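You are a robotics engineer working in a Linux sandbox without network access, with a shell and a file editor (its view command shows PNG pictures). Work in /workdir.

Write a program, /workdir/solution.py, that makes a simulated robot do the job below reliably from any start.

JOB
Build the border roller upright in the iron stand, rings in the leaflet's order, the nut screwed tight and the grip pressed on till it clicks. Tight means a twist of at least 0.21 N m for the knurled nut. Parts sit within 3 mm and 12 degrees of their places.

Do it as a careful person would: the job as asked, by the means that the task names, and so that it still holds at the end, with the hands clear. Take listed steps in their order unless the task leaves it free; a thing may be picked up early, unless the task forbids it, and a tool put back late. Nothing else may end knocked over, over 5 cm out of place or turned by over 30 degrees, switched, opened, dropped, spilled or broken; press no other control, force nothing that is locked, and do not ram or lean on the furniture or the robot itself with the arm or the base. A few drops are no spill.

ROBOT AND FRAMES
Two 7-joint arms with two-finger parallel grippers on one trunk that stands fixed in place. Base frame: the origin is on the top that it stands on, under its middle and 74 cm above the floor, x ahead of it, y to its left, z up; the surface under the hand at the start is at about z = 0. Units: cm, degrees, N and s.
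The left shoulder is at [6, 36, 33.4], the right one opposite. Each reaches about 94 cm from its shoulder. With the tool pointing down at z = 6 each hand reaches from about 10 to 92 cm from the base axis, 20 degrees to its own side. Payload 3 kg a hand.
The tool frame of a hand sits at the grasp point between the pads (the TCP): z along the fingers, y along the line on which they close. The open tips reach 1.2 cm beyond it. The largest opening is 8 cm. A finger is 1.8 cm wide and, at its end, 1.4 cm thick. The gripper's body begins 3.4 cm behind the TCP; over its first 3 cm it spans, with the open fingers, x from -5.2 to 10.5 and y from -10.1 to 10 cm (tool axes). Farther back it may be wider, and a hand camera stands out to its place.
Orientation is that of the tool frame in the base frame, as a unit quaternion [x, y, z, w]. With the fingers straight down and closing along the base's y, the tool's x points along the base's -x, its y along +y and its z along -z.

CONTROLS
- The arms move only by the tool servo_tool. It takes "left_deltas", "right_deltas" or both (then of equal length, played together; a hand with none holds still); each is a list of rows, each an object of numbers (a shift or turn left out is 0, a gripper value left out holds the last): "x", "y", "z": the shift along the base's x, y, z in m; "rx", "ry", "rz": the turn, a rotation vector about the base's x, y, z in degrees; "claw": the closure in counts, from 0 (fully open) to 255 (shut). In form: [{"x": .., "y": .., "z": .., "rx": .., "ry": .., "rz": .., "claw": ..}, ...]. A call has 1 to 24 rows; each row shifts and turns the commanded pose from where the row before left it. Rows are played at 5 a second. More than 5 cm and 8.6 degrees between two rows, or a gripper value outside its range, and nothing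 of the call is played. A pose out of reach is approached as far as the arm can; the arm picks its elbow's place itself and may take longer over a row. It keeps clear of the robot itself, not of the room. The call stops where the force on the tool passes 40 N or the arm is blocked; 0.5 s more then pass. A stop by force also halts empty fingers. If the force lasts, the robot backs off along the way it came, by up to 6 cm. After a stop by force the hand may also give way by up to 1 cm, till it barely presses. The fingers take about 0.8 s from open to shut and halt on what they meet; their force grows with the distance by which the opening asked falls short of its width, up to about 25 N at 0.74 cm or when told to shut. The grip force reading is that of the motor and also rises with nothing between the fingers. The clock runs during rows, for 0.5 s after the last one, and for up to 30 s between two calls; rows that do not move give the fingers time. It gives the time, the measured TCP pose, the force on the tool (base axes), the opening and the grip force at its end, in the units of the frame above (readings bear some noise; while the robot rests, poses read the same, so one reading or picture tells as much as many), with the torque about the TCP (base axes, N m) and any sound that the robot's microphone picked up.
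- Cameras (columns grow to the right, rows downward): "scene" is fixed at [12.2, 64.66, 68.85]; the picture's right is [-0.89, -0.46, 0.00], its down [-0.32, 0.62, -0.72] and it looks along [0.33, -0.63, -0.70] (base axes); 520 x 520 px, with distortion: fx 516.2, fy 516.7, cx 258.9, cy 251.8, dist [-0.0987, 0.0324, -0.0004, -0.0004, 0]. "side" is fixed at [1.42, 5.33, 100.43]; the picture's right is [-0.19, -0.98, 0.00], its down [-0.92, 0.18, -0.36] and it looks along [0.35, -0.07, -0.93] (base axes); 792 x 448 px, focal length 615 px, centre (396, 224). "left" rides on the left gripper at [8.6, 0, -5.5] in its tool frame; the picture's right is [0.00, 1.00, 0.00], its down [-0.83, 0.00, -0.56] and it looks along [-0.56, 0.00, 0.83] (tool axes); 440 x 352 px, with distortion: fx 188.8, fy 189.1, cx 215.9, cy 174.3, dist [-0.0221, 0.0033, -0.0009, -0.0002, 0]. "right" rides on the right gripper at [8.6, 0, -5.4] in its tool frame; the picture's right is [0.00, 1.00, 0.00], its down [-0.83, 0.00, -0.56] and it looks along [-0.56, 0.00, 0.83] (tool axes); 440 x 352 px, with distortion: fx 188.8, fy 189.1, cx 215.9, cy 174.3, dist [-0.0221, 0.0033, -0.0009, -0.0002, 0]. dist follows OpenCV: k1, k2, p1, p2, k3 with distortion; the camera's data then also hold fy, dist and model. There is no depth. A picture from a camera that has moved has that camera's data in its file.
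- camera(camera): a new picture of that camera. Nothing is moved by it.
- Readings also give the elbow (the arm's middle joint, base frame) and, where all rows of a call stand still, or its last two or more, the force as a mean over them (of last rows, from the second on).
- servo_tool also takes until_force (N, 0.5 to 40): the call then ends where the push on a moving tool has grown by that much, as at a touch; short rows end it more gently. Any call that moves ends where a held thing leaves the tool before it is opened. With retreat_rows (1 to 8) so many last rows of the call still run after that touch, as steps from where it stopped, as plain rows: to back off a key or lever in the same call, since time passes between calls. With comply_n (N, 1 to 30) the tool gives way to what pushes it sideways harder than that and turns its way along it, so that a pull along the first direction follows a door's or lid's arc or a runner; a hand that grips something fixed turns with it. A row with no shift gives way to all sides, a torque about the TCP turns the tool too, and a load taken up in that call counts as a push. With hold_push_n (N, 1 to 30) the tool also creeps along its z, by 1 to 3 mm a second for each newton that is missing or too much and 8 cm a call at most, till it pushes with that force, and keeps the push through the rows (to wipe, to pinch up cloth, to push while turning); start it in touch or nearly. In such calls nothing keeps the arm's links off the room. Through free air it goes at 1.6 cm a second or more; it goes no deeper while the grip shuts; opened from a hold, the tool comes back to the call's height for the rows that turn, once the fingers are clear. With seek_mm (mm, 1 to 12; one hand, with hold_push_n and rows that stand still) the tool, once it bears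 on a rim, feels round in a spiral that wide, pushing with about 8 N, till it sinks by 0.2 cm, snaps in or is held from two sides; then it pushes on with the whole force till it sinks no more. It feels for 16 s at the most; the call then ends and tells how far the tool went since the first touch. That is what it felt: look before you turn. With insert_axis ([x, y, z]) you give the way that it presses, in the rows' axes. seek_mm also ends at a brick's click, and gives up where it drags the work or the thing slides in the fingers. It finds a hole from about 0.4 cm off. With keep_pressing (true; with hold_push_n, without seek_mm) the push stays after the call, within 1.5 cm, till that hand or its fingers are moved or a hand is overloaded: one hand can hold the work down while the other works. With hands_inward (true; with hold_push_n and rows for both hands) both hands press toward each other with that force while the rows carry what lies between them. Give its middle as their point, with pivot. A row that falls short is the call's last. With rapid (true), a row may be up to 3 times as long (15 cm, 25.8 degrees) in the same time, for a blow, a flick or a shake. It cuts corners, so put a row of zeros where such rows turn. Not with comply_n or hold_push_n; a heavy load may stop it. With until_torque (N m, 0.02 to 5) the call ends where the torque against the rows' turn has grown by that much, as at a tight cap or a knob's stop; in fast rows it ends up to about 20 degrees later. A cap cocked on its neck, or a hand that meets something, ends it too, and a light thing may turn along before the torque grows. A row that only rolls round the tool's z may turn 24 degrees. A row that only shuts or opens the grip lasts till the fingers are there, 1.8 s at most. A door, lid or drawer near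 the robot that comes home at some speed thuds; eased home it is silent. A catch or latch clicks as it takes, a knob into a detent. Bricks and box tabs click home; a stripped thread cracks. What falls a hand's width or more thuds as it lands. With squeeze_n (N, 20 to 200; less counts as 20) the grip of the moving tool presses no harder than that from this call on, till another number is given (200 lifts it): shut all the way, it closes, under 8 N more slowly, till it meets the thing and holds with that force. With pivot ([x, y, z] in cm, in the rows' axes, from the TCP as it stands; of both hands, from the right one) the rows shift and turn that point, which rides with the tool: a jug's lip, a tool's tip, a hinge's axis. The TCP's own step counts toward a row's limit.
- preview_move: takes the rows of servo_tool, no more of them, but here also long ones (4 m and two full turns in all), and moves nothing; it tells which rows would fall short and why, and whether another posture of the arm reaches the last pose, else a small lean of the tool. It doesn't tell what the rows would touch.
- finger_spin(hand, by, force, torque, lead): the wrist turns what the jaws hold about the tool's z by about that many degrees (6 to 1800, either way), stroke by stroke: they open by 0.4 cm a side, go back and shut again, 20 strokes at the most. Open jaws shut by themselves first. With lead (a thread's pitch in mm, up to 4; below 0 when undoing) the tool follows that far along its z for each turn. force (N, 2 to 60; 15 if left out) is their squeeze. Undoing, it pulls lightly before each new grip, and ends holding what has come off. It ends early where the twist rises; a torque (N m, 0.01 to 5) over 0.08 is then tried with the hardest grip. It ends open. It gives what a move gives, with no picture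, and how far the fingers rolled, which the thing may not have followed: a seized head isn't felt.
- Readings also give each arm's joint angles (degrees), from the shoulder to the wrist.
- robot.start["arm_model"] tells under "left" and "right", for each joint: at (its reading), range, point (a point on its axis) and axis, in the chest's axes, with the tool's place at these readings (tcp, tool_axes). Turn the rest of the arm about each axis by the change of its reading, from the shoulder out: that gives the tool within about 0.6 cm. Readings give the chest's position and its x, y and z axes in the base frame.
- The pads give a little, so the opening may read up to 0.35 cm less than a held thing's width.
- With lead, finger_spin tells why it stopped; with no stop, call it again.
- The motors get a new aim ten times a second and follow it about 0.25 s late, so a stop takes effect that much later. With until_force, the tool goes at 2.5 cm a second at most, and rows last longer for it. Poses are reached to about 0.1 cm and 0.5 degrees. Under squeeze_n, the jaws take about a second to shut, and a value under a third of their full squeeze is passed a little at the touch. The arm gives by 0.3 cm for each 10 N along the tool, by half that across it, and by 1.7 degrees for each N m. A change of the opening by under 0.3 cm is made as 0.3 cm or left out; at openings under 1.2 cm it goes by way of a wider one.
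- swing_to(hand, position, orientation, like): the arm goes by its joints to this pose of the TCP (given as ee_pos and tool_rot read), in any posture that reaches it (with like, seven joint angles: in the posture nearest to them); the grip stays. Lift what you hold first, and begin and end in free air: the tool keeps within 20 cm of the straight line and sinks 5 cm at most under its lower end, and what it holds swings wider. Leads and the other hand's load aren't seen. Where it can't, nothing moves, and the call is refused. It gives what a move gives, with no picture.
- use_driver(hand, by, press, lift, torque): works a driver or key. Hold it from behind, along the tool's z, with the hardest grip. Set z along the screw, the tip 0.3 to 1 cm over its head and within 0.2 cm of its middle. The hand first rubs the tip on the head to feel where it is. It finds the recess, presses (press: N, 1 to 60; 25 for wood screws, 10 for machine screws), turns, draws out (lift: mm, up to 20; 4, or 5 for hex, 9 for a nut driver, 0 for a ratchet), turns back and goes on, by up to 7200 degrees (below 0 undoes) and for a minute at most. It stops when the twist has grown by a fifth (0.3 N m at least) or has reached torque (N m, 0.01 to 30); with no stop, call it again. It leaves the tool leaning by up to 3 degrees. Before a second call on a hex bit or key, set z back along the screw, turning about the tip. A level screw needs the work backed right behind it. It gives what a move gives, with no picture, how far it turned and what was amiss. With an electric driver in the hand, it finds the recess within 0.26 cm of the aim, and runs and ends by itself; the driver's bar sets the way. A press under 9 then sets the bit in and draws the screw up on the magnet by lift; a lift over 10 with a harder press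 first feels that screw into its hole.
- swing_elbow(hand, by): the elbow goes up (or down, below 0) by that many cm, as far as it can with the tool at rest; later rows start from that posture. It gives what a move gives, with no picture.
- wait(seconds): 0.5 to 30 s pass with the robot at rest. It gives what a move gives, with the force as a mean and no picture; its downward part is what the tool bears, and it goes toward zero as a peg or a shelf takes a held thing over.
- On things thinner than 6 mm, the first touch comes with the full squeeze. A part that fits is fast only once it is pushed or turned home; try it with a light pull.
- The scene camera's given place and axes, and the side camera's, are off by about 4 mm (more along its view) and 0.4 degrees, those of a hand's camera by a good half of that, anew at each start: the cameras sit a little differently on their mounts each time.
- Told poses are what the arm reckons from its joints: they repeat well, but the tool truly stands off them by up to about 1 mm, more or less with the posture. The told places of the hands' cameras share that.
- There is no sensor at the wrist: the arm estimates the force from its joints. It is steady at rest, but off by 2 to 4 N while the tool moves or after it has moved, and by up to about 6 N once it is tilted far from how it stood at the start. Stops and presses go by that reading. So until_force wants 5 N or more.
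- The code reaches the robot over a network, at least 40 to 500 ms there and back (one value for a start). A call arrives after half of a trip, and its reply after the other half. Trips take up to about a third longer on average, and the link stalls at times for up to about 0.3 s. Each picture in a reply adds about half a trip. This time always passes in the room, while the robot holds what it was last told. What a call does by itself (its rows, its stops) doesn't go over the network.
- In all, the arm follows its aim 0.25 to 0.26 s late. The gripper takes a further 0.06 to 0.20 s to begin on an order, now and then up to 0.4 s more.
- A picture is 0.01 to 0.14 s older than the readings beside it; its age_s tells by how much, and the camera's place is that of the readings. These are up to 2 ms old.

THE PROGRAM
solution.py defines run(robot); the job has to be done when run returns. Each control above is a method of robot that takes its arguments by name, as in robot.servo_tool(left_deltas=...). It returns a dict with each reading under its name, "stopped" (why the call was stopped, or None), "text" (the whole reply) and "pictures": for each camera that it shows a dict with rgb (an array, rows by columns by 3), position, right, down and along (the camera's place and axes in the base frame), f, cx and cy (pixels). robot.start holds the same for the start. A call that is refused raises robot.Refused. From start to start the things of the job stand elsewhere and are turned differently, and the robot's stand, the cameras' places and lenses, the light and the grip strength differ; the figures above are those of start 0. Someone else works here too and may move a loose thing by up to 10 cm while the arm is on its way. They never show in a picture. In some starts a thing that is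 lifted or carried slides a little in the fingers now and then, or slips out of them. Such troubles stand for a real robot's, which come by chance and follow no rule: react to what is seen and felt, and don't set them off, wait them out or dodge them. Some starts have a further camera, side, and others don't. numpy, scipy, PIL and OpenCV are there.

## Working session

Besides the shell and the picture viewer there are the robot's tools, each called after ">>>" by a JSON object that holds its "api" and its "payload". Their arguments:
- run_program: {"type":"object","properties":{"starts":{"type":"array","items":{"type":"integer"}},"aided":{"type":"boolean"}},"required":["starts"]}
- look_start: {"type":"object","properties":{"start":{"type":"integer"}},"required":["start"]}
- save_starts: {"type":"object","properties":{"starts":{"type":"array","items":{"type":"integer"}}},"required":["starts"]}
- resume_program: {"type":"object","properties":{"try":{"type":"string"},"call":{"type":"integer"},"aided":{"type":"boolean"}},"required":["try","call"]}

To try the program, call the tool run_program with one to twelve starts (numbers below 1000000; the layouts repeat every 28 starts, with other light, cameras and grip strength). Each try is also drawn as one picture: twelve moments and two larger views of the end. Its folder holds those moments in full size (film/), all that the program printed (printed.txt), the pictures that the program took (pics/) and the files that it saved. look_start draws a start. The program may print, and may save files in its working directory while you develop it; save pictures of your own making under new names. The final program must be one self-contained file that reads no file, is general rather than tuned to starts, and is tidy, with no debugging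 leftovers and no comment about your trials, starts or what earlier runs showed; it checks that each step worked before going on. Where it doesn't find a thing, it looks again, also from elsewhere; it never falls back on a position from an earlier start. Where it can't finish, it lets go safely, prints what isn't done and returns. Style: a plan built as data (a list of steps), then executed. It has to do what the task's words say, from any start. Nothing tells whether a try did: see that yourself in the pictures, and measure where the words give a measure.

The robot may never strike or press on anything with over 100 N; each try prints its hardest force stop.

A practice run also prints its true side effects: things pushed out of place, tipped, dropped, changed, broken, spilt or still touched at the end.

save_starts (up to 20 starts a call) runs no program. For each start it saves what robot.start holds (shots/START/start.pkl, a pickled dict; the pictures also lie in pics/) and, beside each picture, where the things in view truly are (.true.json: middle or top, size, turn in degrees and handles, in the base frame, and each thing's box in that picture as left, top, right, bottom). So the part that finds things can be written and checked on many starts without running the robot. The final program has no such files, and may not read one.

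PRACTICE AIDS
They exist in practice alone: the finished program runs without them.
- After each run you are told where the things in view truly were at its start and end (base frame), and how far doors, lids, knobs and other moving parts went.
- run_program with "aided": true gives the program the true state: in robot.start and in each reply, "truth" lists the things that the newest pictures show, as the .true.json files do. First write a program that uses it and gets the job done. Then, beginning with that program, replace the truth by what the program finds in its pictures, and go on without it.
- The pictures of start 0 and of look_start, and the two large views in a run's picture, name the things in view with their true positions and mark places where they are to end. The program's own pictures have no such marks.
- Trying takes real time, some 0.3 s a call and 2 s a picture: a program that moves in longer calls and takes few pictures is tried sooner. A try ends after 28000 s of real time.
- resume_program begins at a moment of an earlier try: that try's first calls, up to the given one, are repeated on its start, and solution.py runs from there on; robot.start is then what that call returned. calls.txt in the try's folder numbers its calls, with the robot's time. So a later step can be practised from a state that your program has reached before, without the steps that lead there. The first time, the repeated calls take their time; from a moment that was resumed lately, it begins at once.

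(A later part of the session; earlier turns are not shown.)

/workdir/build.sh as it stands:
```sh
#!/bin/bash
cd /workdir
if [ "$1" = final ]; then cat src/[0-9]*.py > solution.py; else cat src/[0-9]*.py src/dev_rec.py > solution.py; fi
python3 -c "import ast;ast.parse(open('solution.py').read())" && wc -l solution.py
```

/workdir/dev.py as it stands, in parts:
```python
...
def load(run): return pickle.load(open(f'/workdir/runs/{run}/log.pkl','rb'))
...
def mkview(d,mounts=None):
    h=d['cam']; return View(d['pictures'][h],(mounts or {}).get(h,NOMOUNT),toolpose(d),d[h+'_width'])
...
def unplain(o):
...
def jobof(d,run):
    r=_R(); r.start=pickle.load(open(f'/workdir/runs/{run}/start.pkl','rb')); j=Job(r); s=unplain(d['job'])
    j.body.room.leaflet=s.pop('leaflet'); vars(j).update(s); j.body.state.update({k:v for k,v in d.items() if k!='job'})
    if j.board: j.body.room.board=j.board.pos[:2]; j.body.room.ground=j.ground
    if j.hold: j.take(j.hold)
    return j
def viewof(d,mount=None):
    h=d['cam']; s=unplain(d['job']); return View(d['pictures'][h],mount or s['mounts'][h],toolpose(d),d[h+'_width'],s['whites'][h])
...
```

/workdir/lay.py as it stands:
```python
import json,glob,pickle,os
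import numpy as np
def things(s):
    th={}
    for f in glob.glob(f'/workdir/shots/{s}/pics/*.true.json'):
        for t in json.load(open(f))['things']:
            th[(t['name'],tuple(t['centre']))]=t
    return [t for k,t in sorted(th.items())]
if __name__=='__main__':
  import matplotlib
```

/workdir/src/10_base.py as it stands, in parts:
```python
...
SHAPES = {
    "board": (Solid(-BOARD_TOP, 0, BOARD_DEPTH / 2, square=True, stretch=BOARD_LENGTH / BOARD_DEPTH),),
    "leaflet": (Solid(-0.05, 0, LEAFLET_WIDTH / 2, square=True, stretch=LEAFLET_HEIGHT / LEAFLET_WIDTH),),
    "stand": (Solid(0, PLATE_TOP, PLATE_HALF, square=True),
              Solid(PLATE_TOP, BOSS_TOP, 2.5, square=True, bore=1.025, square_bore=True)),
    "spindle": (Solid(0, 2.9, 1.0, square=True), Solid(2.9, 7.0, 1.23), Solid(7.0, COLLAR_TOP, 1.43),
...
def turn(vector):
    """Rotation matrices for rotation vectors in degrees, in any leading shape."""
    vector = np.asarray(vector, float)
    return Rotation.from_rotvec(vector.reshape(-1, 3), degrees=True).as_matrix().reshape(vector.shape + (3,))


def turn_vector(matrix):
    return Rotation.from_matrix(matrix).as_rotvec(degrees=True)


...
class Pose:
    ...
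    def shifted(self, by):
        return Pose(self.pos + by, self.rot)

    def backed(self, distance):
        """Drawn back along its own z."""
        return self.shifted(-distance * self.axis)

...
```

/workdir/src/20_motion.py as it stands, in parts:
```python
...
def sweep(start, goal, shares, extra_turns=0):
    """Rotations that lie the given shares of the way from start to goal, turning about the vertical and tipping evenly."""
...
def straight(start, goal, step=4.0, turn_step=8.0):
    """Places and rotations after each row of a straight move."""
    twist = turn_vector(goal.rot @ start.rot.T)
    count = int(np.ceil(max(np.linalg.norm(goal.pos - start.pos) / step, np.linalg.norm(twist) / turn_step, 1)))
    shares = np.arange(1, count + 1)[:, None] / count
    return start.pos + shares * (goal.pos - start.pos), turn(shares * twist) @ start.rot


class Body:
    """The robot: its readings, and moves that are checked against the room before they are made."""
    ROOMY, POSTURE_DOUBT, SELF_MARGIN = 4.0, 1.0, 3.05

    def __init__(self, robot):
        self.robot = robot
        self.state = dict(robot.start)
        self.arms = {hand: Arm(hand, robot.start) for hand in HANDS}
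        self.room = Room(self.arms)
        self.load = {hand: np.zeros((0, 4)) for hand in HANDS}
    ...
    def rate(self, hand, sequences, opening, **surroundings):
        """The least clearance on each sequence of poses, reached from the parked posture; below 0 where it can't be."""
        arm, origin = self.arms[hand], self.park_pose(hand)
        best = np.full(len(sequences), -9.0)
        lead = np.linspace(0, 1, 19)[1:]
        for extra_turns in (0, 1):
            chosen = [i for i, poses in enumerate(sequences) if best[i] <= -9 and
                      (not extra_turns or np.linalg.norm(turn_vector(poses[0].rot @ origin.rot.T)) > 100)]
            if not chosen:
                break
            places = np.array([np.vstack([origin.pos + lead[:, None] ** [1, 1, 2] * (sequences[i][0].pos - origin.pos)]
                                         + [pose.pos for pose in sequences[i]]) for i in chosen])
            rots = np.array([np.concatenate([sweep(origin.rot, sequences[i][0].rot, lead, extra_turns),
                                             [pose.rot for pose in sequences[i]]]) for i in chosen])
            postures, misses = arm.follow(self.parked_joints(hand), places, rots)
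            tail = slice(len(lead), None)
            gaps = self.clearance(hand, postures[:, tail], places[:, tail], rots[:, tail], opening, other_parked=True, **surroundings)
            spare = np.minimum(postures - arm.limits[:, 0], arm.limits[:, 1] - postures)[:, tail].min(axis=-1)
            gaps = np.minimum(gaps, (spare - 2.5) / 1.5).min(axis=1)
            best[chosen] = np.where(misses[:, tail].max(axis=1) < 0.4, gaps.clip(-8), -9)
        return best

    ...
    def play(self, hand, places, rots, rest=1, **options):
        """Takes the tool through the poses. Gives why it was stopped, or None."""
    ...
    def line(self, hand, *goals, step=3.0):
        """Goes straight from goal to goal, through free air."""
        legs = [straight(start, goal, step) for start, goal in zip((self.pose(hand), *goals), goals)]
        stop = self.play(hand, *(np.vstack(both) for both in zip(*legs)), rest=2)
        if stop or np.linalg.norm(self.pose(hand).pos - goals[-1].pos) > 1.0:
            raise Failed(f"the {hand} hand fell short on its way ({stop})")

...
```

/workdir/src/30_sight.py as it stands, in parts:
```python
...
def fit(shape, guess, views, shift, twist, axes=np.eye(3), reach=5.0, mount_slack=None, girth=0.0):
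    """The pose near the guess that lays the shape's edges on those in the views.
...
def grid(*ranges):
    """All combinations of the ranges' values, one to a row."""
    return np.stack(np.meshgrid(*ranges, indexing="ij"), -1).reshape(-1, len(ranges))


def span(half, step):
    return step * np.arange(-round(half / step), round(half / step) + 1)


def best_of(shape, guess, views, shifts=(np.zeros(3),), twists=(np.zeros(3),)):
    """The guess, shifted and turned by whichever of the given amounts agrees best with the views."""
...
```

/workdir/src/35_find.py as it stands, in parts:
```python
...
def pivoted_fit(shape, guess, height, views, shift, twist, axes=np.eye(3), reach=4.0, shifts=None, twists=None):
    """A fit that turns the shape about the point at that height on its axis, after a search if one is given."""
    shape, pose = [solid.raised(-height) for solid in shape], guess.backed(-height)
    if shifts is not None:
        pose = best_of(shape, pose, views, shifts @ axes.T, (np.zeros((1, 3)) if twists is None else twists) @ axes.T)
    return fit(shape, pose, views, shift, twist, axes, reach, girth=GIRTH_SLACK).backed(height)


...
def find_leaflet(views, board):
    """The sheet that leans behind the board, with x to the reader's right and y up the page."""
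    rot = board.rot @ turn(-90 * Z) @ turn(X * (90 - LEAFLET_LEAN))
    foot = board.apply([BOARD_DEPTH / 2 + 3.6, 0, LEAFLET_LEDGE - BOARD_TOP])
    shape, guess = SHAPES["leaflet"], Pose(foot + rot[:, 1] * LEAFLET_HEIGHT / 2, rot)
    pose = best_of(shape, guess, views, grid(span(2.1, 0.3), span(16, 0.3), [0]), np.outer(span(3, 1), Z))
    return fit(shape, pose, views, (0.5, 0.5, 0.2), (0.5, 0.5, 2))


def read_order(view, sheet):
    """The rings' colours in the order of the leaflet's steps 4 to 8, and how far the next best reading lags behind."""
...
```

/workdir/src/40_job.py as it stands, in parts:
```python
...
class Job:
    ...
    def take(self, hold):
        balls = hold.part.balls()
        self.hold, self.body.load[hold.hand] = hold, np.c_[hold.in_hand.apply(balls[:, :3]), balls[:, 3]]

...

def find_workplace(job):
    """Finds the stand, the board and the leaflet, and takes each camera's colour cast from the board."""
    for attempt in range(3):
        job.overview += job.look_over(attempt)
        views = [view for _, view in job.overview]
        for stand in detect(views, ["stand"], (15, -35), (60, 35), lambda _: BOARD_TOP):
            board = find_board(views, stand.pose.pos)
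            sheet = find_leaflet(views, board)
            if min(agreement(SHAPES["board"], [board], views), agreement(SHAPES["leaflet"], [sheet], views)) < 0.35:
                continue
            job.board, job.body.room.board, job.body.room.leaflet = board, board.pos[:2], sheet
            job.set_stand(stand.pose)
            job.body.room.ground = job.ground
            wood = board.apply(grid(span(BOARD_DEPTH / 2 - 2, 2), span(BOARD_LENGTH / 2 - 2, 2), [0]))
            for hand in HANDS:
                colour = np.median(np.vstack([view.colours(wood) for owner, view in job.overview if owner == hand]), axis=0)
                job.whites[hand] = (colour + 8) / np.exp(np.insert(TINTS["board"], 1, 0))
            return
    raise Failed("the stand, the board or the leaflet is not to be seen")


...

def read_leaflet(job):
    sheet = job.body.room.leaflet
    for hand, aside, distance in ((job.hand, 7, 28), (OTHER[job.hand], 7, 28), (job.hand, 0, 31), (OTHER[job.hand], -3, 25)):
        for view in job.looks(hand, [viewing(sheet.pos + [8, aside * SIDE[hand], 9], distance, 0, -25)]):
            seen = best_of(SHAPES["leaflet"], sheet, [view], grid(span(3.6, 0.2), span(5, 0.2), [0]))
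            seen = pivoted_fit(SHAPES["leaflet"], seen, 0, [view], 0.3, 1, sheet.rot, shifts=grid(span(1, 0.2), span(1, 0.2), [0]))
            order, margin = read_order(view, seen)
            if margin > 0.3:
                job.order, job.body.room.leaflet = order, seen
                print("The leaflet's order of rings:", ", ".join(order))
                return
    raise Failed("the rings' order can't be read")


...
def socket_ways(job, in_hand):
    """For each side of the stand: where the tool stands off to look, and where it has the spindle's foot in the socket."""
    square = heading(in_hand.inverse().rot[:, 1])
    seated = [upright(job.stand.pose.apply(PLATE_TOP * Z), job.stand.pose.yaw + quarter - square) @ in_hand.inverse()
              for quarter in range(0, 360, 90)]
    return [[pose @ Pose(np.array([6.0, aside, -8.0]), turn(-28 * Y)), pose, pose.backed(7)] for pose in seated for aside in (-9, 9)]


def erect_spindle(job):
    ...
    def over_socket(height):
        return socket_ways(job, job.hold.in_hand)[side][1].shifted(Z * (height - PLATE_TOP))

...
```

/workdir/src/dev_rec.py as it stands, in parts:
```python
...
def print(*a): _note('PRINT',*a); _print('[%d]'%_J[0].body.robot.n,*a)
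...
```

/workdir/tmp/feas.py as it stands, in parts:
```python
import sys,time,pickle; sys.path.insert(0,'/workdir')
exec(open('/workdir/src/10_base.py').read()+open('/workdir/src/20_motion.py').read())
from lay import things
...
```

```bash
cd /workdir && python3 - <<'E'
s=open('src/20_motion.py').read()
def rep(a,b):
    global s
    assert s.count(a)==1,(s.count(a),a)
    s=s.replace(a,b)
rep('''        best = np.full(len(sequences), -9.0)
        lead = np.linspace(0, 1, 19)[1:]
        for extra_turns in (0, 1):
            chosen = [i for i, poses in enumerate(sequences) if best[i] <= -9 and
                      (not extra_turns or np.linalg.norm(turn_vector(poses[0].rot @ origin.rot.T)) > 100)]
            if not chosen:
                break
            places = np.array([np.vstack([origin.pos + lead[:, None] ** [1, 1, 2] * (sequences[i][0].pos - origin.pos)]
                                         + [pose.pos for pose in sequences[i]]) for i in chosen])
            rots = np.array([np.concatenate([sweep(origin.rot, sequences[i][0].rot, lead, extra_turns),
                                             [pose.rot for pose in sequences[i]]]) for i in chosen])
''','''        best = np.full(len(sequences), -9.0)
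        lead = np.linspace(0, 1, 19)[1:]
        tails = [straight_through([poses[0], *poses], 5.1, 12.0) for poses in sequences]
        for extra_turns in (0, 1):
            chosen = [i for i, poses in enumerate(sequences) if best[i] <= -9 and
                      (not extra_turns or np.linalg.norm(turn_vector(poses[0].rot @ origin.rot.T)) > 100)]
            if not chosen:
                break
            steps = np.arange(max(len(tails[i][0]) for i in chosen))
            places = np.array([np.vstack([origin.pos + lead[:, None] ** [1, 1, 2] * (sequences[i][0].pos - origin.pos),
                                          tails[i][0].take(steps, 0, mode="clip")]) for i in chosen])
            rots = np.array([np.vstack([sweep(origin.rot, sequences[i][0].rot, lead, extra_turns),
                                        tails[i][1].take(steps, 0, mode="clip")]) for i in chosen])
''')
rep('''class Body:
''','''def straight_through(poses, step, turn_step=8.0):
    legs = [straight(start, goal, step, turn_step) for start, goal in zip(poses, poses[1:])]
    return tuple(np.vstack(both) for both in zip(*legs))


class Body:
''')
rep('''        legs = [straight(start, goal, step) for start, goal in zip((self.pose(hand), *goals), goals)]
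        stop = self.play(hand, *(np.vstack(both) for both in zip(*legs)), rest=2)
''','''        stop = self.play(hand, *straight_through([self.pose(hand), *goals], step), rest=2)
''')
open('src/20_motion.py','w').write(s)
s=open('src/40_job.py').read()
rep('''    return [[pose @ Pose(np.array([6.0, aside, -8.0]), turn(-28 * Y)), pose, pose.backed(7)] for pose in seated for aside in (-9, 9)]''',
'''    return [[pose @ Pose(np.array([6.0, aside, -8.0]), turn(-28 * Y)), pose.shifted(5 * Z), pose, pose.backed(7)]
            for pose in seated for aside in (-9, 9)]''')
rep('''socket_ways(job, job.hold.in_hand)[side][1].shifted''','''socket_ways(job, job.hold.in_hand)[side][2].shifted''')
rep('''            seen = best_of(SHAPES["leaflet"], sheet, [view], grid(span(3.6, 0.2), span(5, 0.2), [0]))
            seen = pivoted_fit(SHAPES["leaflet"], seen, 0, [view], 0.3, 1, sheet.rot, shifts=grid(span(1, 0.2), span(1, 0.2), [0]))
''','''            seen = find_leaflet([view] + [other for _, other in job.overview], job.board)
            seen = pivoted_fit(SHAPES["leaflet"], seen, 0, [view], 0.3, 1, sheet.rot, shifts=grid(span(1.4, 0.2), span(1.4, 0.2), [0]))
''')
open('src/40_job.py','w').write(s)
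s=open('src/35_find.py').read()
rep('''    return fit(shape, pose, views, (0.5, 0.5, 0.2), (0.5, 0.5, 2))''','''    return fit(shape, pose, views, (0.5, 0.5, 0.05), (0.2, 0.2, 2))''')
open('src/35_find.py','w').write(s)
E
cat > t1.py <<'E'
from dev import *
import os
for run in sorted(os.listdir('runs')):
    if not os.path.exists(f'runs/{run}/start.pkl') or run<'021': continue
    try: L=load(run)
    except Exception as e: continue
    ds=[d for d in L if 'read_leaflet' in d.get('tag','')]
    if not ds or not ds[0].get('job'): continue
    s=unplain(ds[0]['job']); b=s['board']
    V=[mkview(d,s['mounts']) for d in L if 'find_workplace' in d['tag']]
    view=viewof(ds[0]); t0=time.time()
    out=[]
    for vs in (V+[view],[view]):
        sh=find_leaflet(vs,b)
        seen = pivoted_fit(SHAPES["leaflet"], sh, 0, [view], 0.3, 1, sh.rot, shifts=grid(span(1.4, 0.2), span(1.4, 0.2), [0]))
        o,m=read_order(view,seen); out+=[sh.pos,seen.pos,''.join(c[0] for c in o),'%.2f'%m]
    print(run,*out,'%.1f'%(time.time()-t0))
E
python3 t1.py; python3 t_plan.py "range(28)" | grep socket
```

```text
021_start0 [62.09 -1.91 13.81] [62.18 -1.9  13.94] brgyp 1.03 [62.81 -2.65 13.64] [62.82 -2.65 13.64] brgyp 1.01 4.4
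022_start58 [56.97 -6.81 13.63] [57.07 -6.78 13.78] brgyp 0.99 [57.17 -6.56 13.73] [57.16 -6.59 13.73] brgyp 1.00 4.8
022_start59 [62.46 -4.94 13.76] [62.51 -4.88 13.87] brgyp 0.98 [62.65 -4.56 13.79] [62.64 -4.59 13.8 ] brgyp 1.00 3.6
022_start61 [62.21  0.83 13.75] [62.28  0.79 13.9 ] brgyp 1.00 [62.73  1.03 13.69] [62.72  1.02 13.69] brgyp 0.98 3.5
022_start65 [ 61.85 -15.38  13.65] [ 61.95 -15.38  13.82] brgyp 0.86 [ 62.04 -15.17  13.76] [ 62.03 -15.21  13.77] brgyp 0.88 3.8
022_start69 [61.68 -1.74 13.76] [61.71 -1.72 13.79] brgyp 1.02 [61.8  -1.44 13.76] [61.79 -1.47 13.77] brgyp 1.03 4.1
022_start73 [57.6  -2.33 13.74] [57.63 -2.35 13.78] brgyp 0.88 [58.01 -3.06 13.64] [58.01 -3.05 13.63] brgyp 0.81 4.2
022_start76 [62.63 -5.23 13.78] [62.68 -5.21 13.83] brgyp 1.01 [63.09 -5.01 13.68] [63.09 -5.   13.68] brgyp 0.97 3.4
022_start77 [ 62.02 -11.85  13.75] [ 62.04 -11.86  13.78] brgyp 0.99 [ 62.42 -12.55  13.63] [ 62.42 -12.55  13.62] brgyp 0.97 3.2
022_start78 [62.29 -8.63 13.79] [62.31 -8.61 13.82] brgyp 1.03 [62.73 -8.33 13.66] [62.75 -9.14 13.66] brgyp 1.02 2.5
022_start80 [56.9  -5.57 13.71] [56.93 -5.57 13.84] brgyp 1.02 [57.34 -6.22 13.68] [57.36 -6.19 13.68] brgyp 1.00 4.3
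022_start81 [ 62.21 -10.99  13.67] [ 62.27 -11.    13.83] brgyp 0.94 [ 62.39 -10.72  13.77] [ 62.38 -10.76  13.78] brgyp 0.95 3.3
022_start83 [62.02  3.11 13.67] [62.17  3.06 13.85] brgyp 0.95 [62.25  3.19 13.77] [62.24  3.16 13.79] brgyp 0.96 3.3
025_start90 [62.2  -8.5  13.74] [62.18 -8.57 13.81] brgyp 0.97 [62.06 -8.54 13.69] [62.14 -8.56 13.87] brgyp 0.97 4.5
025_start96 [61.84 -2.74 13.69] [61.88 -2.83 13.81] brgyp 1.01 [61.82 -2.76 13.73] [61.86 -2.83 13.83] brgyp 1.01 4.2
0 14 [37. -2.] socket {'left': 2.9, 'right': 3.0} pick {'left': -0.4, 'right': 1.3}
1 14 [ 37. -12.] socket {'left': 3.8, 'right': 3.8} pick {'left': -0.5, 'right': 1.3}
2 14 [ 31.6 -10. ] socket {'left': 1.0, 'right': 1.0} pick {'left': -0.3, 'right': 1.4}
3 14 [37.4 -6.2] socket {'left': 2.8, 'right': 3.0} pick {'left': -0.4, 'right': 1.4}
4 14 [37. -2.] socket {'left': 3.2, 'right': 3.2} pick {'left': -2.4, 'right': -0.7}
5 14 [37. -2.] socket {'left': 3.2, 'right': 3.8} pick {'left': -0.6, 'right': 0.9}
6 14 [37. -2.] socket {'left': 3.2, 'right': 3.2} pick {'left': -0.4, 'right': 1.3}
7 14 [37. -2.] socket {'left': 3.2, 'right': 3.3} pick {'left': -0.4, 'right': 1.3}
8 14 [ 40.3 -14.1] socket {'left': 3.3, 'right': 3.3} pick {'left': -0.4, 'right': 1.4}
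9 14 [40.4 -9.9] socket {'left': 3.2, 'right': 3.5} pick {'left': -0.4, 'right': 1.4}
10 14 [ 45.1 -10.9] socket {'left': 2.2, 'right': 2.3} pick {'left': -0.4, 'right': 1.4}
11 14 [46.6  4.2] socket {'left': 3.6, 'right': 3.6} pick {'left': -0.4, 'right': 1.3}
12 14 [37.  3.] socket {'left': 3.2, 'right': 3.1} pick {'left': -0.4, 'right': 1.3}
13 14 [37. -2.] socket {'left': 3.2, 'right': 3.2} pick {'left': -0.4, 'right': 1.3}
14 14 [32.  3.] socket {'left': 3.8, 'right': 3.8} pick {'left': -0.5, 'right': 0.7}
15 14 [37. -2.] socket {'left': 2.8, 'right': 2.8} pick {'left': -0.4, 'right': 1.3}
16 14 [36.8  4.7] socket {'left': 3.3, 'right': 2.8} pick {'left': -0.3, 'right': 1.3}
17 14 [31.7 -3.6] socket {'left': 3.5, 'right': 3.5} pick {'left': -0.3, 'right': 1.3}
18 14 [37.2 -2.6] socket {'left': 3.2, 'right': 3.2} pick {'left': -0.4, 'right': 1.3}
19 14 [37. -2.] socket {'left': 3.2, 'right': 3.8} pick {'left': -0.4, 'right': 1.3}
20 14 [37.7 -2.9] socket {'left': 3.2, 'right': 3.2} pick {'left': -0.4, 'right': 1.3}
21 14 [ 42.7 -14.9] socket {'left': 2.4, 'right': 3.4} pick {'left': -0.4, 'right': 1.4}
22 14 [ 36.9 -11.3] socket {'left': 3.2, 'right': 3.2} pick {'left': -0.6, 'right': 0.1}
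23 14 [42.4  6.7] socket {'left': 2.0, 'right': 2.0} pick {'left': -0.3, 'right': 1.3}
24 14 [39.  -6.2] socket {'left': 3.2, 'right': 3.2} pick {'left': -0.3, 'right': 1.4}
25 14 [ 37. -12.] socket {'left': 3.2, 'right': 3.2} pick {'left': -0.4, 'right': 1.4}
26 14 [36.9  0.1] socket {'left': 2.2, 'right': 2.2} pick {'left': -0.4, 'right': 1.3}
27 14 [45.3  4.4] socket {'left': 3.8, 'right': 3.1} pick {'left': -0.4, 'right': 1.3}
```

```bash
cd /workdir && ./build.sh
```

```text
1824 solution.py
```

>>> {"api": "run_program", "payload": {"starts": [86,87,89,90,96,111], "aided": true}}

```text
start 86: the program ran to its end; ended at 636 s after 327 calls; force stops 2, the hardest at 49 N; side effects: none; picture: runs/026_start86/film.png
truly, at the start (base frame, cm): iron stand middle [31.6, -10.0, 2.5], turned -115.0 degrees; roller spindle middle [42.5, 18.0, 2.2], turned -100.0 degrees; metal flange middle [36.6, 13.3, 1.0], turned -172.0 degrees; bar ring middle [39.9, -28.4, 1.2], turned -60.0 degrees; wooden spacer middle [8.1, 24.2, 0.4], turned -117.0 degrees; dot ring middle [30.9, 26.1, 1.2], turned -122.0 degrees; wooden spacer middle [43.2, -1.4, 1.0], turned -73.0 degrees; leaf ring middle [12.7, -7.6, 0.6], turned 167.0 degrees; wooden spacer middle [17.2, -28.9, 1.0], turned 104.0 degrees; diamond ring middle [9.7, 10.9, 0.6], turned -32.0 degrees; wooden spacer middle [36.8, -21.3, 1.0], turned 21.0 degrees; cross ring middle [20.1, -44.4, 1.2], turned -19.0 degrees; metal flange middle [31.8, -46.3, 1.0], turned 44.0 degrees; knurled nut middle [44.6, -8.2, 1.1], turned 78.0 degrees; wooden grip middle [38.0, -43.2, 1.9], turned -155.0 degrees; border roller leaflet middle [59.2, -7.0, 13.3], turned -90.0 degrees
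truly, at the end (base frame, cm): iron stand middle [31.6, -10.0, 2.5], turned -115.0 degrees; roller spindle middle [31.6, -10.0, 12.1], turned -116.0 degrees; metal flange middle [31.5, -10.1, 9.6], turned -167.0 degrees; bar ring middle [31.5, -10.0, 10.6], turned -26.0 degrees; wooden spacer middle [8.1, 24.2, 0.4], turned -117.0 degrees; dot ring middle [31.6, -10.0, 12.6], turned 155.0 degrees; wooden spacer middle [31.5, -10.0, 13.6], turned -66.0 degrees; leaf ring middle [31.6, -10.0, 14.6], turned 155.0 degrees; wooden spacer middle [17.2, -28.9, 1.0], turned 104.0 degrees; diamond ring middle [9.7, 10.9, 0.6], turned -32.0 degrees; wooden spacer middle [31.5, -10.1, 11.6], turned 4.0 degrees; cross ring middle [20.1, -44.4, 1.2], turned -19.0 degrees; metal flange middle [31.8, -46.3, 1.0], turned 44.0 degrees; knurled nut middle [20.9, 7.5, 1.1], turned 124.0 degrees; wooden grip middle [38.0, -43.2, 1.9], turned -155.0 degrees; address label middle [23.5, -66.5, 7.5], turned -90.0 degrees
[41] The leaflet's order of rings: blue, red, green, yellow, purple
[232] Trying to thread spacer 3: the right arm would come too near something.
[243] Trying to thread spacer 3: no free way for the left hand.
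[276] Trying to thread spacer 3: something is in the way of the fingers at the spacer.
[305] Trying to thread spacer 3: something is in the way of the fingers at the spacer.
[327] Trying to thread spacer 3: no free way for the left hand.
[327] Not done: thread spacer 3; thread ring 4; thread spacer 4; thread ring 5; thread the upper flange; set the nut on the stud; screw the nut tight; set the grip on the stud; press the grip on till it clicks; take the hands clear
calls 327 pictures 83 clock 636 cpu 73 real 626

start 87: the program ran to its end; ended at 1045 s after 503 calls; force stops 0; side effects: none; picture: runs/026_start87/film.png
truly, at the start (base frame, cm): iron stand middle [37.4, -6.2, 2.5], turned -90.0 degrees; roller spindle middle [48.1, 18.7, 2.2], turned -101.0 degrees; metal flange middle [44.9, -15.5, 1.0], turned 1.0 degrees; bar ring middle [41.6, -27.8, 1.2], turned -86.0 degrees; wooden spacer middle [21.9, 8.1, 0.8], turned 110.0 degrees; dot ring middle [36.9, 19.9, 1.2], turned -178.0 degrees; wooden spacer middle [37.9, 11.0, 1.0], turned -173.0 degrees; leaf ring middle [27.4, -4.6, 1.2], turned 173.0 degrees; wooden spacer middle [42.9, -41.8, 1.0], turned 155.0 degrees; diamond ring middle [11.1, 15.2, 0.6], turned 78.0 degrees; wooden spacer middle [48.1, -24.2, 1.0], turned 84.0 degrees; cross ring middle [23.4, -43.1, 1.2], turned -100.0 degrees; metal flange middle [22.7, -28.4, 1.0], turned 168.0 degrees; knurled nut middle [50.6, -7.5, 1.1], turned 84.0 degrees; wooden grip middle [51.5, -34.4, 1.9], turned -25.0 degrees; border roller leaflet middle [64.6, -4.9, 13.3], turned -91.0 degrees
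truly, at the end (base frame, cm): iron stand middle [37.4, -6.2, 2.5], turned -91.0 degrees; roller spindle middle [37.4, -6.3, 12.1], turned -92.0 degrees; metal flange middle [37.3, -6.3, 9.6], turned 1.0 degrees; bar ring middle [37.4, -6.3, 10.6], turned -92.0 degrees; wooden spacer middle [37.4, -6.3, 17.6], turned 119.0 degrees; dot ring middle [37.4, -6.3, 12.6], turned 178.0 degrees; wooden spacer middle [37.4, -6.3, 13.6], turned 173.0 degrees; leaf ring middle [37.4, -6.3, 14.6], turned 178.0 degrees; wooden spacer middle [37.3, -6.3, 11.6], turned 159.0 degrees; diamond ring middle [37.4, -6.3, 16.6], turned 86.0 degrees; wooden spacer middle [37.4, -6.3, 15.6], turned 91.0 degrees; cross ring middle [37.4, -6.2, 18.6], turned -92.0 degrees; metal flange middle [37.4, -6.2, 19.6], turned 153.0 degrees; knurled nut middle [37.4, -6.3, 20.5], turned 50.0 degrees; wooden grip middle [37.4, -6.3, 23.9], turned -68.0 degrees; yellow t-shirt middle [25.3, 53.9, 3.2], its own corners (two of the hem, then the upper outer ends) [[17.4, 53.5, 0.1], [24.6, 54.4, 0.1], [30.2, 44.1, 0.1], [19.8, 61.6, 0.1]], the middle of its top edge [33.7, 51.7, 0.5], 20% lying open
[43] The leaflet's order of rings: blue, red, green, yellow, purple
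[112] Trying to thread ring 1: the blue ring is no longer where it was seen.
[348] Trying to thread the upper flange: the right hand fell short on its way (stopped in row 4 (right hand): the held thing left the tool; the commanded pose is now the measured one).
[373] Trying to thread the upper flange: the left hand fell short on its way (stopped in row 6 (left hand): the held thing left the tool; the commanded pose is now the measured one).
[503] The border roller is built.
calls 503 pictures 119 clock 1045 cpu 69 real 1326

start 89: the program ran to its end; ended at 1135 s after 491 calls; force stops 0; side effects: none; picture: runs/026_start89/film.png
truly, at the start (base frame, cm): iron stand middle [37.0, -2.0, 2.5], turned -90.0 degrees; roller spindle middle [47.5, 23.0, 2.2], turned -96.0 degrees; metal flange middle [36.5, 18.4, 1.0], turned 38.0 degrees; bar ring middle [48.5, -6.0, 1.2], turned 52.0 degrees; wooden spacer middle [28.3, 27.0, 1.0], turned -33.0 degrees; dot ring middle [16.1, 21.0, 0.6], turned 18.0 degrees; wooden spacer middle [50.0, 5.0, 1.0], turned 75.0 degrees; leaf ring middle [20.3, -3.7, 1.0], turned 46.0 degrees; wooden spacer middle [26.2, -39.7, 1.0], turned -14.0 degrees; diamond ring middle [22.4, 13.2, 1.2], turned -13.0 degrees; wooden spacer middle [38.0, -15.0, 1.0], turned -90.0 degrees; cross ring middle [25.2, -17.2, 1.2], turned 98.0 degrees; metal flange middle [31.6, -25.1, 1.0], turned 139.0 degrees; knurled nut middle [43.4, -18.3, 1.1], turned 45.0 degrees; wooden grip middle [36.2, -41.9, 1.9], turned 154.0 degrees; border roller leaflet middle [64.4, 0.7, 13.3], turned -91.0 degrees
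truly, at the end (base frame, cm): iron stand middle [37.0, -2.0, 2.5], turned -90.0 degrees; roller spindle middle [37.0, -2.0, 12.1], turned -90.0 degrees; metal flange middle [37.0, -2.0, 19.6], turned 34.0 degrees; bar ring middle [37.0, -2.0, 10.6], turned 89.0 degrees; wooden spacer middle [36.9, -2.0, 15.6], turned -34.0 degrees; dot ring middle [37.0, -2.0, 12.6], turned 0.0 degrees; wooden spacer middle [37.0, -2.0, 13.6], turned 57.0 degrees; leaf ring middle [37.0, -2.0, 14.6], turned -179.0 degrees; wooden spacer middle [37.0, -2.0, 17.6], turned -14.0 degrees; diamond ring middle [37.0, -2.0, 16.6], turned -1.0 degrees; wooden spacer middle [37.0, -2.1, 11.6], turned -130.0 degrees; cross ring middle [37.0, -2.0, 18.6], turned 90.0 degrees; metal flange middle [37.0, -2.0, 9.6], turned 138.0 degrees; knurled nut middle [37.0, -2.0, 20.5], turned 8.0 degrees; wooden grip middle [37.0, -2.0, 23.9], turned -164.0 degrees; address label middle [28.5, -61.5, 7.5], turned -90.0 degrees
[44] The leaflet's order of rings: blue, red, green, yellow, purple
[79] Trying to thread the lower flange: the flange is no longer where it was seen.
[445] Trying to set the grip on the stud: the right hand fell short on its way (stopped in row 18 (right hand): the held thing left the tool; the commanded pose is now the measured one).
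[491] The border roller is built.
calls 491 pictures 109 clock 1135 cpu 65 real 1384

start 90: the program ran to its end; ended at 585 s after 336 calls; force stops 0; side effects: none; picture: runs/026_start90/film.png
truly, at the start (base frame, cm): iron stand middle [37.0, -2.0, 2.5], turned -90.0 degrees; roller spindle middle [47.5, 23.0, 2.2], turned -99.0 degrees; metal flange middle [48.1, 2.9, 1.0], turned -24.0 degrees; bar ring middle [39.1, -15.5, 1.2], turned 154.0 degrees; wooden spacer middle [20.6, 30.2, 0.7], turned -29.0 degrees; dot ring middle [32.1, 23.9, 1.2], turned 111.0 degrees; wooden spacer middle [40.7, 7.9, 1.0], turned -155.0 degrees; leaf ring middle [19.9, 8.4, 0.9], turned 144.0 degrees; wooden spacer middle [36.9, -34.4, 1.0], turned 114.0 degrees; diamond ring middle [29.0, 10.0, 1.2], turned -55.0 degrees; wooden spacer middle [46.8, -20.7, 1.0], turned -6.0 degrees; cross ring middle [26.2, -40.8, 1.2], turned 113.0 degrees; metal flange middle [43.8, -36.3, 1.0], turned -23.0 degrees; knurled nut middle [45.9, -10.4, 1.1], turned -113.0 degrees; wooden grip middle [38.4, -28.9, 1.9], turned -1.0 degrees; border roller leaflet middle [64.4, -8.6, 13.3], turned -90.0 degrees
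truly, at the end (base frame, cm): iron stand middle [36.8, -1.8, 2.5], turned -90.0 degrees; roller spindle middle [36.9, -1.9, 12.1], turned -90.0 degrees; metal flange middle [48.0, 3.0, 1.0], turned -24.0 degrees; bar ring middle [36.8, -1.8, 10.6], turned 180.0 degrees; wooden spacer middle [16.5, 35.0, 0.4], turned -18.0 degrees; dot ring middle [36.8, -1.9, 12.6], turned 90.0 degrees; wooden spacer middle [36.8, -1.9, 15.5], turned -50.0 degrees; leaf ring middle [36.9, -1.9, 14.5], turned 90.0 degrees; wooden spacer middle [36.8, -1.9, 13.6], turned -164.0 degrees; diamond ring middle [36.8, -1.9, 16.5], turned 1.0 degrees; wooden spacer middle [36.8, -1.9, 11.6], turned -14.0 degrees; cross ring middle [26.0, -40.7, 1.2], turned 113.0 degrees; metal flange middle [36.8, -1.8, 9.6], turned -3.0 degrees; knurled nut middle [45.7, -10.3, 1.1], turned -113.0 degrees; wooden grip middle [38.3, -28.5, 1.9], turned 88.0 degrees; address label middle [28.5, -61.5, 7.5], turned -90.0 degrees
[44] The leaflet's order of rings: blue, red, green, yellow, purple
[273] Trying to thread spacer 4: the spacer is no longer where it was seen.
[290] Trying to thread spacer 4: there is no room to take the spacer.
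[305] Trying to thread spacer 4: there is no room to take the spacer.
[320] Trying to thread spacer 4: there is no room to take the spacer.
[335] Trying to thread spacer 4: there is no room to take the spacer.
[336] Not done: thread spacer 4; thread ring 5; thread the upper flange; set the nut on the stud; screw the nut tight; set the grip on the stud; press the grip on till it clicks; take the hands clear
calls 336 pictures 88 clock 584 cpu 72 real 650

start 96: the program ran to its end; ended at 791 s after 401 calls; force stops 4, the hardest at 63 N; side effects: none; picture: runs/026_start96/film.png
truly, at the start (base frame, cm): iron stand middle [37.0, 3.0, 2.5], turned -90.0 degrees; roller spindle middle [47.5, 28.0, 2.2], turned -95.0 degrees; metal flange middle [38.2, 22.0, 1.0], turned -115.0 degrees; bar ring middle [49.4, 7.5, 1.2], turned -92.0 degrees; wooden spacer middle [13.6, 25.6, 0.4], turned -71.0 degrees; dot ring middle [25.2, 40.6, 1.2], turned 164.0 degrees; wooden spacer middle [44.8, 14.0, 1.0], turned 100.0 degrees; leaf ring middle [18.6, -4.7, 0.6], turned -146.0 degrees; wooden spacer middle [39.8, -23.0, 1.0], turned 100.0 degrees; diamond ring middle [26.7, 18.6, 1.2], turned 126.0 degrees; wooden spacer middle [46.9, -2.3, 1.0], turned -74.0 degrees; cross ring middle [29.6, -36.9, 1.2], turned 40.0 degrees; metal flange middle [38.0, -33.6, 1.0], turned -142.0 degrees; knurled nut middle [38.3, -13.5, 1.1], turned 36.0 degrees; wooden grip middle [29.2, -11.7, 1.9], turned -60.0 degrees; border roller leaflet middle [64.0, -2.6, 13.3], turned -89.0 degrees
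truly, at the end (base frame, cm): iron stand middle [37.0, 3.0, 2.5], turned -90.0 degrees; roller spindle middle [37.0, 3.0, 12.1], turned 90.0 degrees; metal flange middle [37.0, 3.0, 9.6], turned -115.0 degrees; bar ring middle [37.0, 3.0, 10.6], turned -90.0 degrees; wooden spacer middle [13.6, 25.6, 0.4], turned -71.0 degrees; dot ring middle [37.0, 3.0, 12.6], turned 180.0 degrees; wooden spacer middle [37.0, 3.1, 13.6], turned 60.0 degrees; leaf ring middle [37.0, 3.0, 14.5], turned 92.0 degrees; wooden spacer middle [37.0, 3.0, 11.6], turned 100.0 degrees; diamond ring middle [37.0, 3.0, 16.5], turned 90.0 degrees; wooden spacer middle [37.1, 3.0, 15.5], turned -55.0 degrees; cross ring middle [29.6, -36.9, 1.2], turned 40.0 degrees; metal flange middle [38.0, -33.6, 1.0], turned -143.0 degrees; knurled nut middle [38.3, -13.5, 1.1], turned 36.0 degrees; wooden grip middle [28.9, -11.8, 1.9], turned -150.0 degrees; address label middle [28.5, -56.5, 7.5], turned -90.0 degrees
[44] The leaflet's order of rings: blue, red, green, yellow, purple
[287] Trying to thread spacer 4: something is in the way of the fingers at the spacer.
[314] Trying to thread spacer 4: something is in the way of the fingers at the spacer.
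[343] Trying to thread spacer 4: something is in the way of the fingers at the spacer.
[370] Trying to thread spacer 4: something is in the way of the fingers at the spacer.
[399] Trying to thread spacer 4: something is in the way of the fingers at the spacer.
[401] Not done: thread spacer 4; thread ring 5; thread the upper flange; set the nut on the stud; screw the nut tight; set the grip on the stud; press the grip on till it clicks; take the hands clear
calls 401 pictures 99 clock 791 cpu 71 real 762

start 111: the program ran to its end; ended at 1120 s after 542 calls; force stops 5, the hardest at 48 N; side effects: none; picture: runs/026_start111/film.png
truly, at the start (base frame, cm): iron stand middle [45.3, 4.4, 2.5], turned 76.0 degrees; roller spindle middle [47.5, 28.0, 2.2], turned -133.0 degrees; metal flange middle [37.5, 25.5, 1.0], turned -90.0 degrees; bar ring middle [38.0, -18.5, 1.2], turned -82.0 degrees; wooden spacer middle [12.3, 26.0, 0.4], turned -100.0 degrees; dot ring middle [33.1, 35.2, 1.2], turned -5.0 degrees; wooden spacer middle [42.9, 21.8, 1.0], turned 86.0 degrees; leaf ring middle [23.7, -6.1, 1.2], turned -108.0 degrees; wooden spacer middle [39.9, -28.3, 1.0], turned 164.0 degrees; diamond ring middle [22.4, 17.3, 1.2], turned -60.0 degrees; wooden spacer middle [39.5, -11.2, 1.0], turned -39.0 degrees; cross ring middle [47.2, -29.8, 1.2], turned -97.0 degrees; metal flange middle [30.4, -32.9, 1.0], turned -115.0 degrees; knurled nut middle [45.6, -9.4, 1.1], turned 75.0 degrees; wooden grip middle [55.2, -21.0, 1.3], turned 17.0 degrees; border roller leaflet middle [64.2, 3.0, 13.3], turned -90.0 degrees
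truly, at the end (base frame, cm): iron stand middle [46.3, 3.5, 2.5], turned 76.0 degrees; roller spindle middle [46.3, 3.5, 12.1], turned -15.0 degrees; metal flange middle [46.2, 3.5, 9.6], turned -92.0 degrees; bar ring middle [46.3, 3.5, 10.6], turned -105.0 degrees; wooden spacer middle [46.3, 3.5, 17.6], turned -111.0 degrees; dot ring middle [46.3, 3.5, 12.6], turned -15.0 degrees; wooden spacer middle [46.2, 3.5, 15.6], turned 60.0 degrees; leaf ring middle [46.3, 3.5, 14.6], turned -104.0 degrees; wooden spacer middle [46.3, 3.5, 11.6], turned 161.0 degrees; diamond ring middle [46.3, 3.5, 16.6], turned -16.0 degrees; wooden spacer middle [46.2, 3.5, 13.6], turned -40.0 degrees; cross ring middle [46.3, 3.5, 18.6], turned -105.0 degrees; metal flange middle [46.2, 3.5, 19.6], turned -121.0 degrees; knurled nut middle [46.3, 3.5, 20.5], turned 29.0 degrees; wooden grip middle [46.3, 3.5, 23.9], turned -5.0 degrees; address label middle [28.5, -56.5, 7.5], turned -90.0 degrees
[42] The leaflet's order of rings: blue, red, green, yellow, purple
[275] Trying to thread spacer 4: something is in the way of the fingers at the spacer.
[301] Trying to thread spacer 4: something is in the way of the fingers at the spacer.
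[329] Trying to thread spacer 4: something is in the way of the fingers at the spacer.
[354] Trying to thread spacer 4: the right hand fell short on its way (None).
[542] The border roller is built.
calls 542 pictures 126 clock 1120 cpu 79 real 1370
```

```bash
cd /workdir; sed -n '/STEP thread spacer 4/,$p' runs/026_start96/notes.txt | cut -c1-230 | head -40; echo; sed -n '/STEP thread spacer 4/,/STEP thread ring 5/p' runs/026_start111/notes.txt | cut -c1-230 | grep -v -e 'parts ' -e ' stand '
```

```text
STEP thread spacer 4 call 274 clock 553 cpu 45 real 573
  grasp spacer [13.82 25.53  0.4 ] merit -1.2 room 1.2 left (-30, 50, 0.4) MAKESHIFT
  judge spacer 0.92
  loose spacer [13.57 25.58  0.38] tilt 12 err [-0.03 -0.02 -0.02] yaw -71.0 tilt 0
  judge spacer 0.90
  loose spacer [13.55 25.58  0.41] tilt 20 err [-0.05 -0.02  0.01] yaw -71.0 tilt 0
   [282] thread/fetch/pick_up/settle/play []   [] stopped in row 1 (left hand): the force on the tool passed its limit at 63 N (the readings are from after the  [-0.6, -1.8, 1.2]
   [284] thread/fetch/pick_up/settle/play []   [] stopped in row 1 (left hand): the force on the tool passed its limit at 47 N (the readings are from after the  [-1.3, -2.4, -1.3]
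   [286] thread/fetch/pick_up/feel/play []   [] stopped in row 2 (left hand): touch's line [-1.7, -2.2, -2.1]
PRINT Trying to thread spacer 4: something is in the way of the fingers at the spacer.
  stand True [37.09  2.95  0.6 ] 0.1 ['0.70', '0.61', '0.79', '0.64', '0.63', '0.72'] err [ 0.09 -0.05  0.  ] yaw -90.0 tilt 0
  parts 5 of 5 [('spacer', 0.87), ('nut', 0.83), ('flange', 0.82), ('purple', 0.87), ('grip', 0.67)] stand [37.09  2.95  0.6 ]
  grasp spacer [13.83 25.54  0.4 ] merit -1.3 room 1.2 left (-60, 50, 0.4) MAKESHIFT
  judge spacer 0.91
  loose spacer [13.64 25.62  0.39] tilt 11 err [ 0.04  0.02 -0.01] yaw -71.0 tilt 0
  judge spacer 0.90
  loose spacer [13.63 25.62  0.47] tilt 20 err [0.03 0.02 0.07] yaw -71.0 tilt 0
   [313] thread/fetch/pick_up/feel/play []   [] stopped in row 2 (left hand): touch's line [-1.0, -2.8, -1.3]
PRINT Trying to thread spacer 4: something is in the way of the fingers at the spacer.
  stand True [37.09  2.95  0.6 ] 0.1 ['0.73', '0.61', '0.77', '0.70', '0.64', '0.75'] err [ 0.09 -0.05  0.  ] yaw -90.0 tilt 0
  parts 5 of 5 [('spacer', 0.88), ('nut', 0.83), ('flange', 0.83), ('purple', 0.87), ('grip', 0.66)] stand [37.09  2.95  0.6 ]
  grasp spacer [13.82 25.53  0.4 ] merit -1.6 room 1.0 left (-90, 50, 0.4) MAKESHIFT
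  judge spacer 0.91
  loose spacer [13.69 25.6   0.4 ] tilt 9 err [0.09 0.   0.  ] yaw -71.0 tilt 0
  judge spacer 0.91
  loose spacer [13.69 25.61  0.5 ] tilt 18 err [0.09 0.01 0.1 ] yaw -71.0 tilt 0
   [342] thread/fetch/pick_up/feel/play []   [] stopped in row 3 (left hand): touch's line [-0.7, -2.4, -0.5]
PRINT Trying to thread spacer 4: something is in the way of the fingers at the spacer.
  stand True [37.09  2.95  0.6 ] 0.1 ['0.71', '0.62', '0.77', '0.65', '0.64', '0.72'] err [ 0.09 -0.05  0.  ] yaw -90.0 tilt 0
  parts 5 of 5 [('spacer', 0.88), ('nut', 0.83), ('flange', 0.83), ('purple', 0.87), ('grip', 0.6)] stand [37.09  2.95  0.6 ]
  grasp spacer [13.83 25.53  0.4 ] merit -1.9 room 1.2 right (-30, 50, 0.4) MAKESHIFT
  judge spacer 0.91
  loose spacer [13.6  25.71  0.37] tilt 10 err [ 0.    0.11 -0.03] yaw -71.0 tilt 0
  judge spacer 0.91
  loose spacer [13.6  25.72  0.42] tilt 20 err [-0.    0.12  0.02] yaw -71.0 tilt 0
   [365] thread/fetch/pick_up/settle/play []   [] stopped in row 1 (right hand): the force on the tool passed its limit at 40 N (the readings are from after the [2.5, 0.3, 2.1]
   [368] thread/fetch/pick_up/settle/play []   [] stopped in row 1 (right hand): the force on the tool passed its limit at 52 N (the readings are from after the [0.2, -0.4, 1.8]
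   [369] thread/fetch/pick_up/feel/play []   [] stopped in row 3 (right hand): touch's lin [2.2, -0.6, 2.4]
PRINT Trying to thread spacer 4: something is in the way of the fingers at the spacer.
  stand True [37.09  2.95  0.6 ] 0.1 ['0.71', '0.64', '0.72', '0.72', '0.60', '0.78'] err [ 0.09 -0.05  0.  ] yaw -90.0 tilt 0

STEP thread spacer 4 call 262 clock 446 cpu 41 real 501
  grasp spacer [12.27 25.87  0.4 ] merit -2.3 room 1.0 left (-60, 52, 0.8) MAKESHIFT
  judge spacer 0.87
  loose spacer [12.3  25.9   0.42] tilt 8 err [ 0.   -0.1   0.02] yaw -100.0 tilt 0
  judge spacer 0.88
  loose spacer [12.3  25.91  0.52] tilt 22 err [ 0.   -0.09  0.12] yaw -100.0 tilt 0
   [271] thread/fetch/pick_up/settle/play []   [] stopped in row 1 (left hand): the force on the tool passed its limit at 43 N (the readings are from after the  [-0.9, -1.3, 3.5]
   [272] thread/fetch/pick_up/settle/play []   [] stopped in row 1 (left hand): the force on the tool passed its limit at 40 N (the readings are from after the  [-1.6, -1.4, 3.2]
   [274] thread/fetch/pick_up/feel/play []   [] stopped in row 2 (left hand): touch's line [-0.2, -1.7, 3.9]
PRINT Trying to thread spacer 4: something is in the way of the fingers at the spacer.
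  grasp spacer [12.3  25.86  0.4 ] merit -2.8 room 1.0 right (-45, 52, 0.8) MAKESHIFT
  judge spacer 0.88
  loose spacer [12.24 26.04  0.36] tilt 8 err [-0.06  0.04 -0.04] yaw -100.0 tilt 0
  judge spacer 0.88
  loose spacer [12.24 26.04  0.42] tilt 21 err [-0.06  0.04  0.02] yaw -100.0 tilt 0
   [296] thread/fetch/pick_up/settle/play []   [] stopped in row 2 (right hand): the force on the tool passed its limit at 40 N (the readings are from after the [-1.2, -1.0, 0.8]
   [299] thread/fetch/pick_up/settle/play []   [] stopped in row 1 (right hand): the force on the tool passed its limit at 48 N (the readings are from after the [-2.8, 0.5, 0.5]
   [300] thread/fetch/pick_up/feel/play []   [] stopped in row 2 (right hand): touch's lin [-2.6, -0.5, 1.1]
PRINT Trying to thread spacer 4: something is in the way of the fingers at the spacer.
  grasp spacer [12.27 25.88  0.4 ] merit -4.3 room 1.0 left (-60, 52, 0.8) MAKESHIFT
  judge spacer 0.87
  loose spacer [12.31 25.89  0.45] tilt 6 err [ 0.01 -0.11  0.05] yaw -100.0 tilt 0
  judge spacer 0.88
  loose spacer [12.33 25.87  0.58] tilt 21 err [ 0.03 -0.13  0.18] yaw -100.0 tilt 0
   [326] thread/fetch/pick_up/settle/play []   [] stopped in row 1 (left hand): the force on the tool passed its limit at 41 N (the readings are from after the  [-0.5, -3.7, 4.9]
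   [328] thread/fetch/pick_up/feel/play []   [] stopped in row 2 (left hand): touch's line [1.9, -1.6, 5.0]
PRINT Trying to thread spacer 4: something is in the way of the fingers at the spacer.
  grasp spacer [12.25 25.87  0.4 ] merit -4.3 room 0.5 right (-75, 52, 0.8) MAKESHIFT
  judge spacer 0.85
  loose spacer [12.29 26.    0.4 ] tilt 0 err [-0.01  0.   -0.  ] yaw -100.0 tilt 0
  judge spacer 0.87
  loose spacer [12.3  25.93  0.4 ] tilt 0 err [ 0.   -0.07  0.  ] yaw -100.0 tilt 0
   [354] thread/fetch/pick_up/line/play ["right hand out of reach, approached as far as the arm can: row 1 (row 1: the arm would meet the robot's body; "]   []  [-1.7, 1.2, -1.3]
PRINT Trying to thread spacer 4: the right hand fell short on its way (None).
  grasp spacer [25.92 22.65  1.  ] merit 1.6 room 5.3 right (30, 0, 0) 
  fit_held score 0.69
  held [-0.68  0.03  1.65] [ 0.82  0.   -0.57] tilt 2.8 yaw -0 err [-0.02  0.03  0.08] yaw -105.0 tilt 0
   [357] empty_hands/lay_down/feel/play []   [] stopped in row 19 (right hand): touch's li [-1.1, 0.4, 2.3]
  grasp spacer [26.   22.61  1.  ] merit 1.6 room 5.3 right (30, 0, 0) 
  judge spacer 0.73
  loose spacer [25.87 22.71  1.  ] tilt 0 err [-0.03  0.01  0.  ] yaw -105.0 tilt 0
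  judge spacer 0.64
  loose spacer [25.85 22.72  1.  ] tilt 0 err [-0.05  0.02  0.  ] yaw -105.0 tilt 0
  fit_held score 0.65
  held [-0.06  0.06  1.4 ] [ 0.01  0.01 -1.  ] tilt 1.0 yaw -4 err [-0.01  0.13  0.03] yaw -109.0 tilt 0
  fit_tower score 0.69 tilt 0.1
  tower [46.24  3.56  1.6 ] err [-0.06  0.06  0.  ] yaw -14.0 tilt 0
  fit_held score 0.68
  held [-0.06  0.06  1.4 ] [ 0.01  0.01 -1.  ] tilt 0.3 yaw -4 err [-0.02  0.07  0.06] yaw -109.0 tilt 1
  lowered to 16.49 of 16.60 [-1.0, 0.1, 0.5]
  seat spacer -0.08 score 0.66 err [-0.06  0.06  0.02] yaw -109.0 tilt 0
STEP thread ring 5 call 400 clock 673 cpu 71 real 701
```

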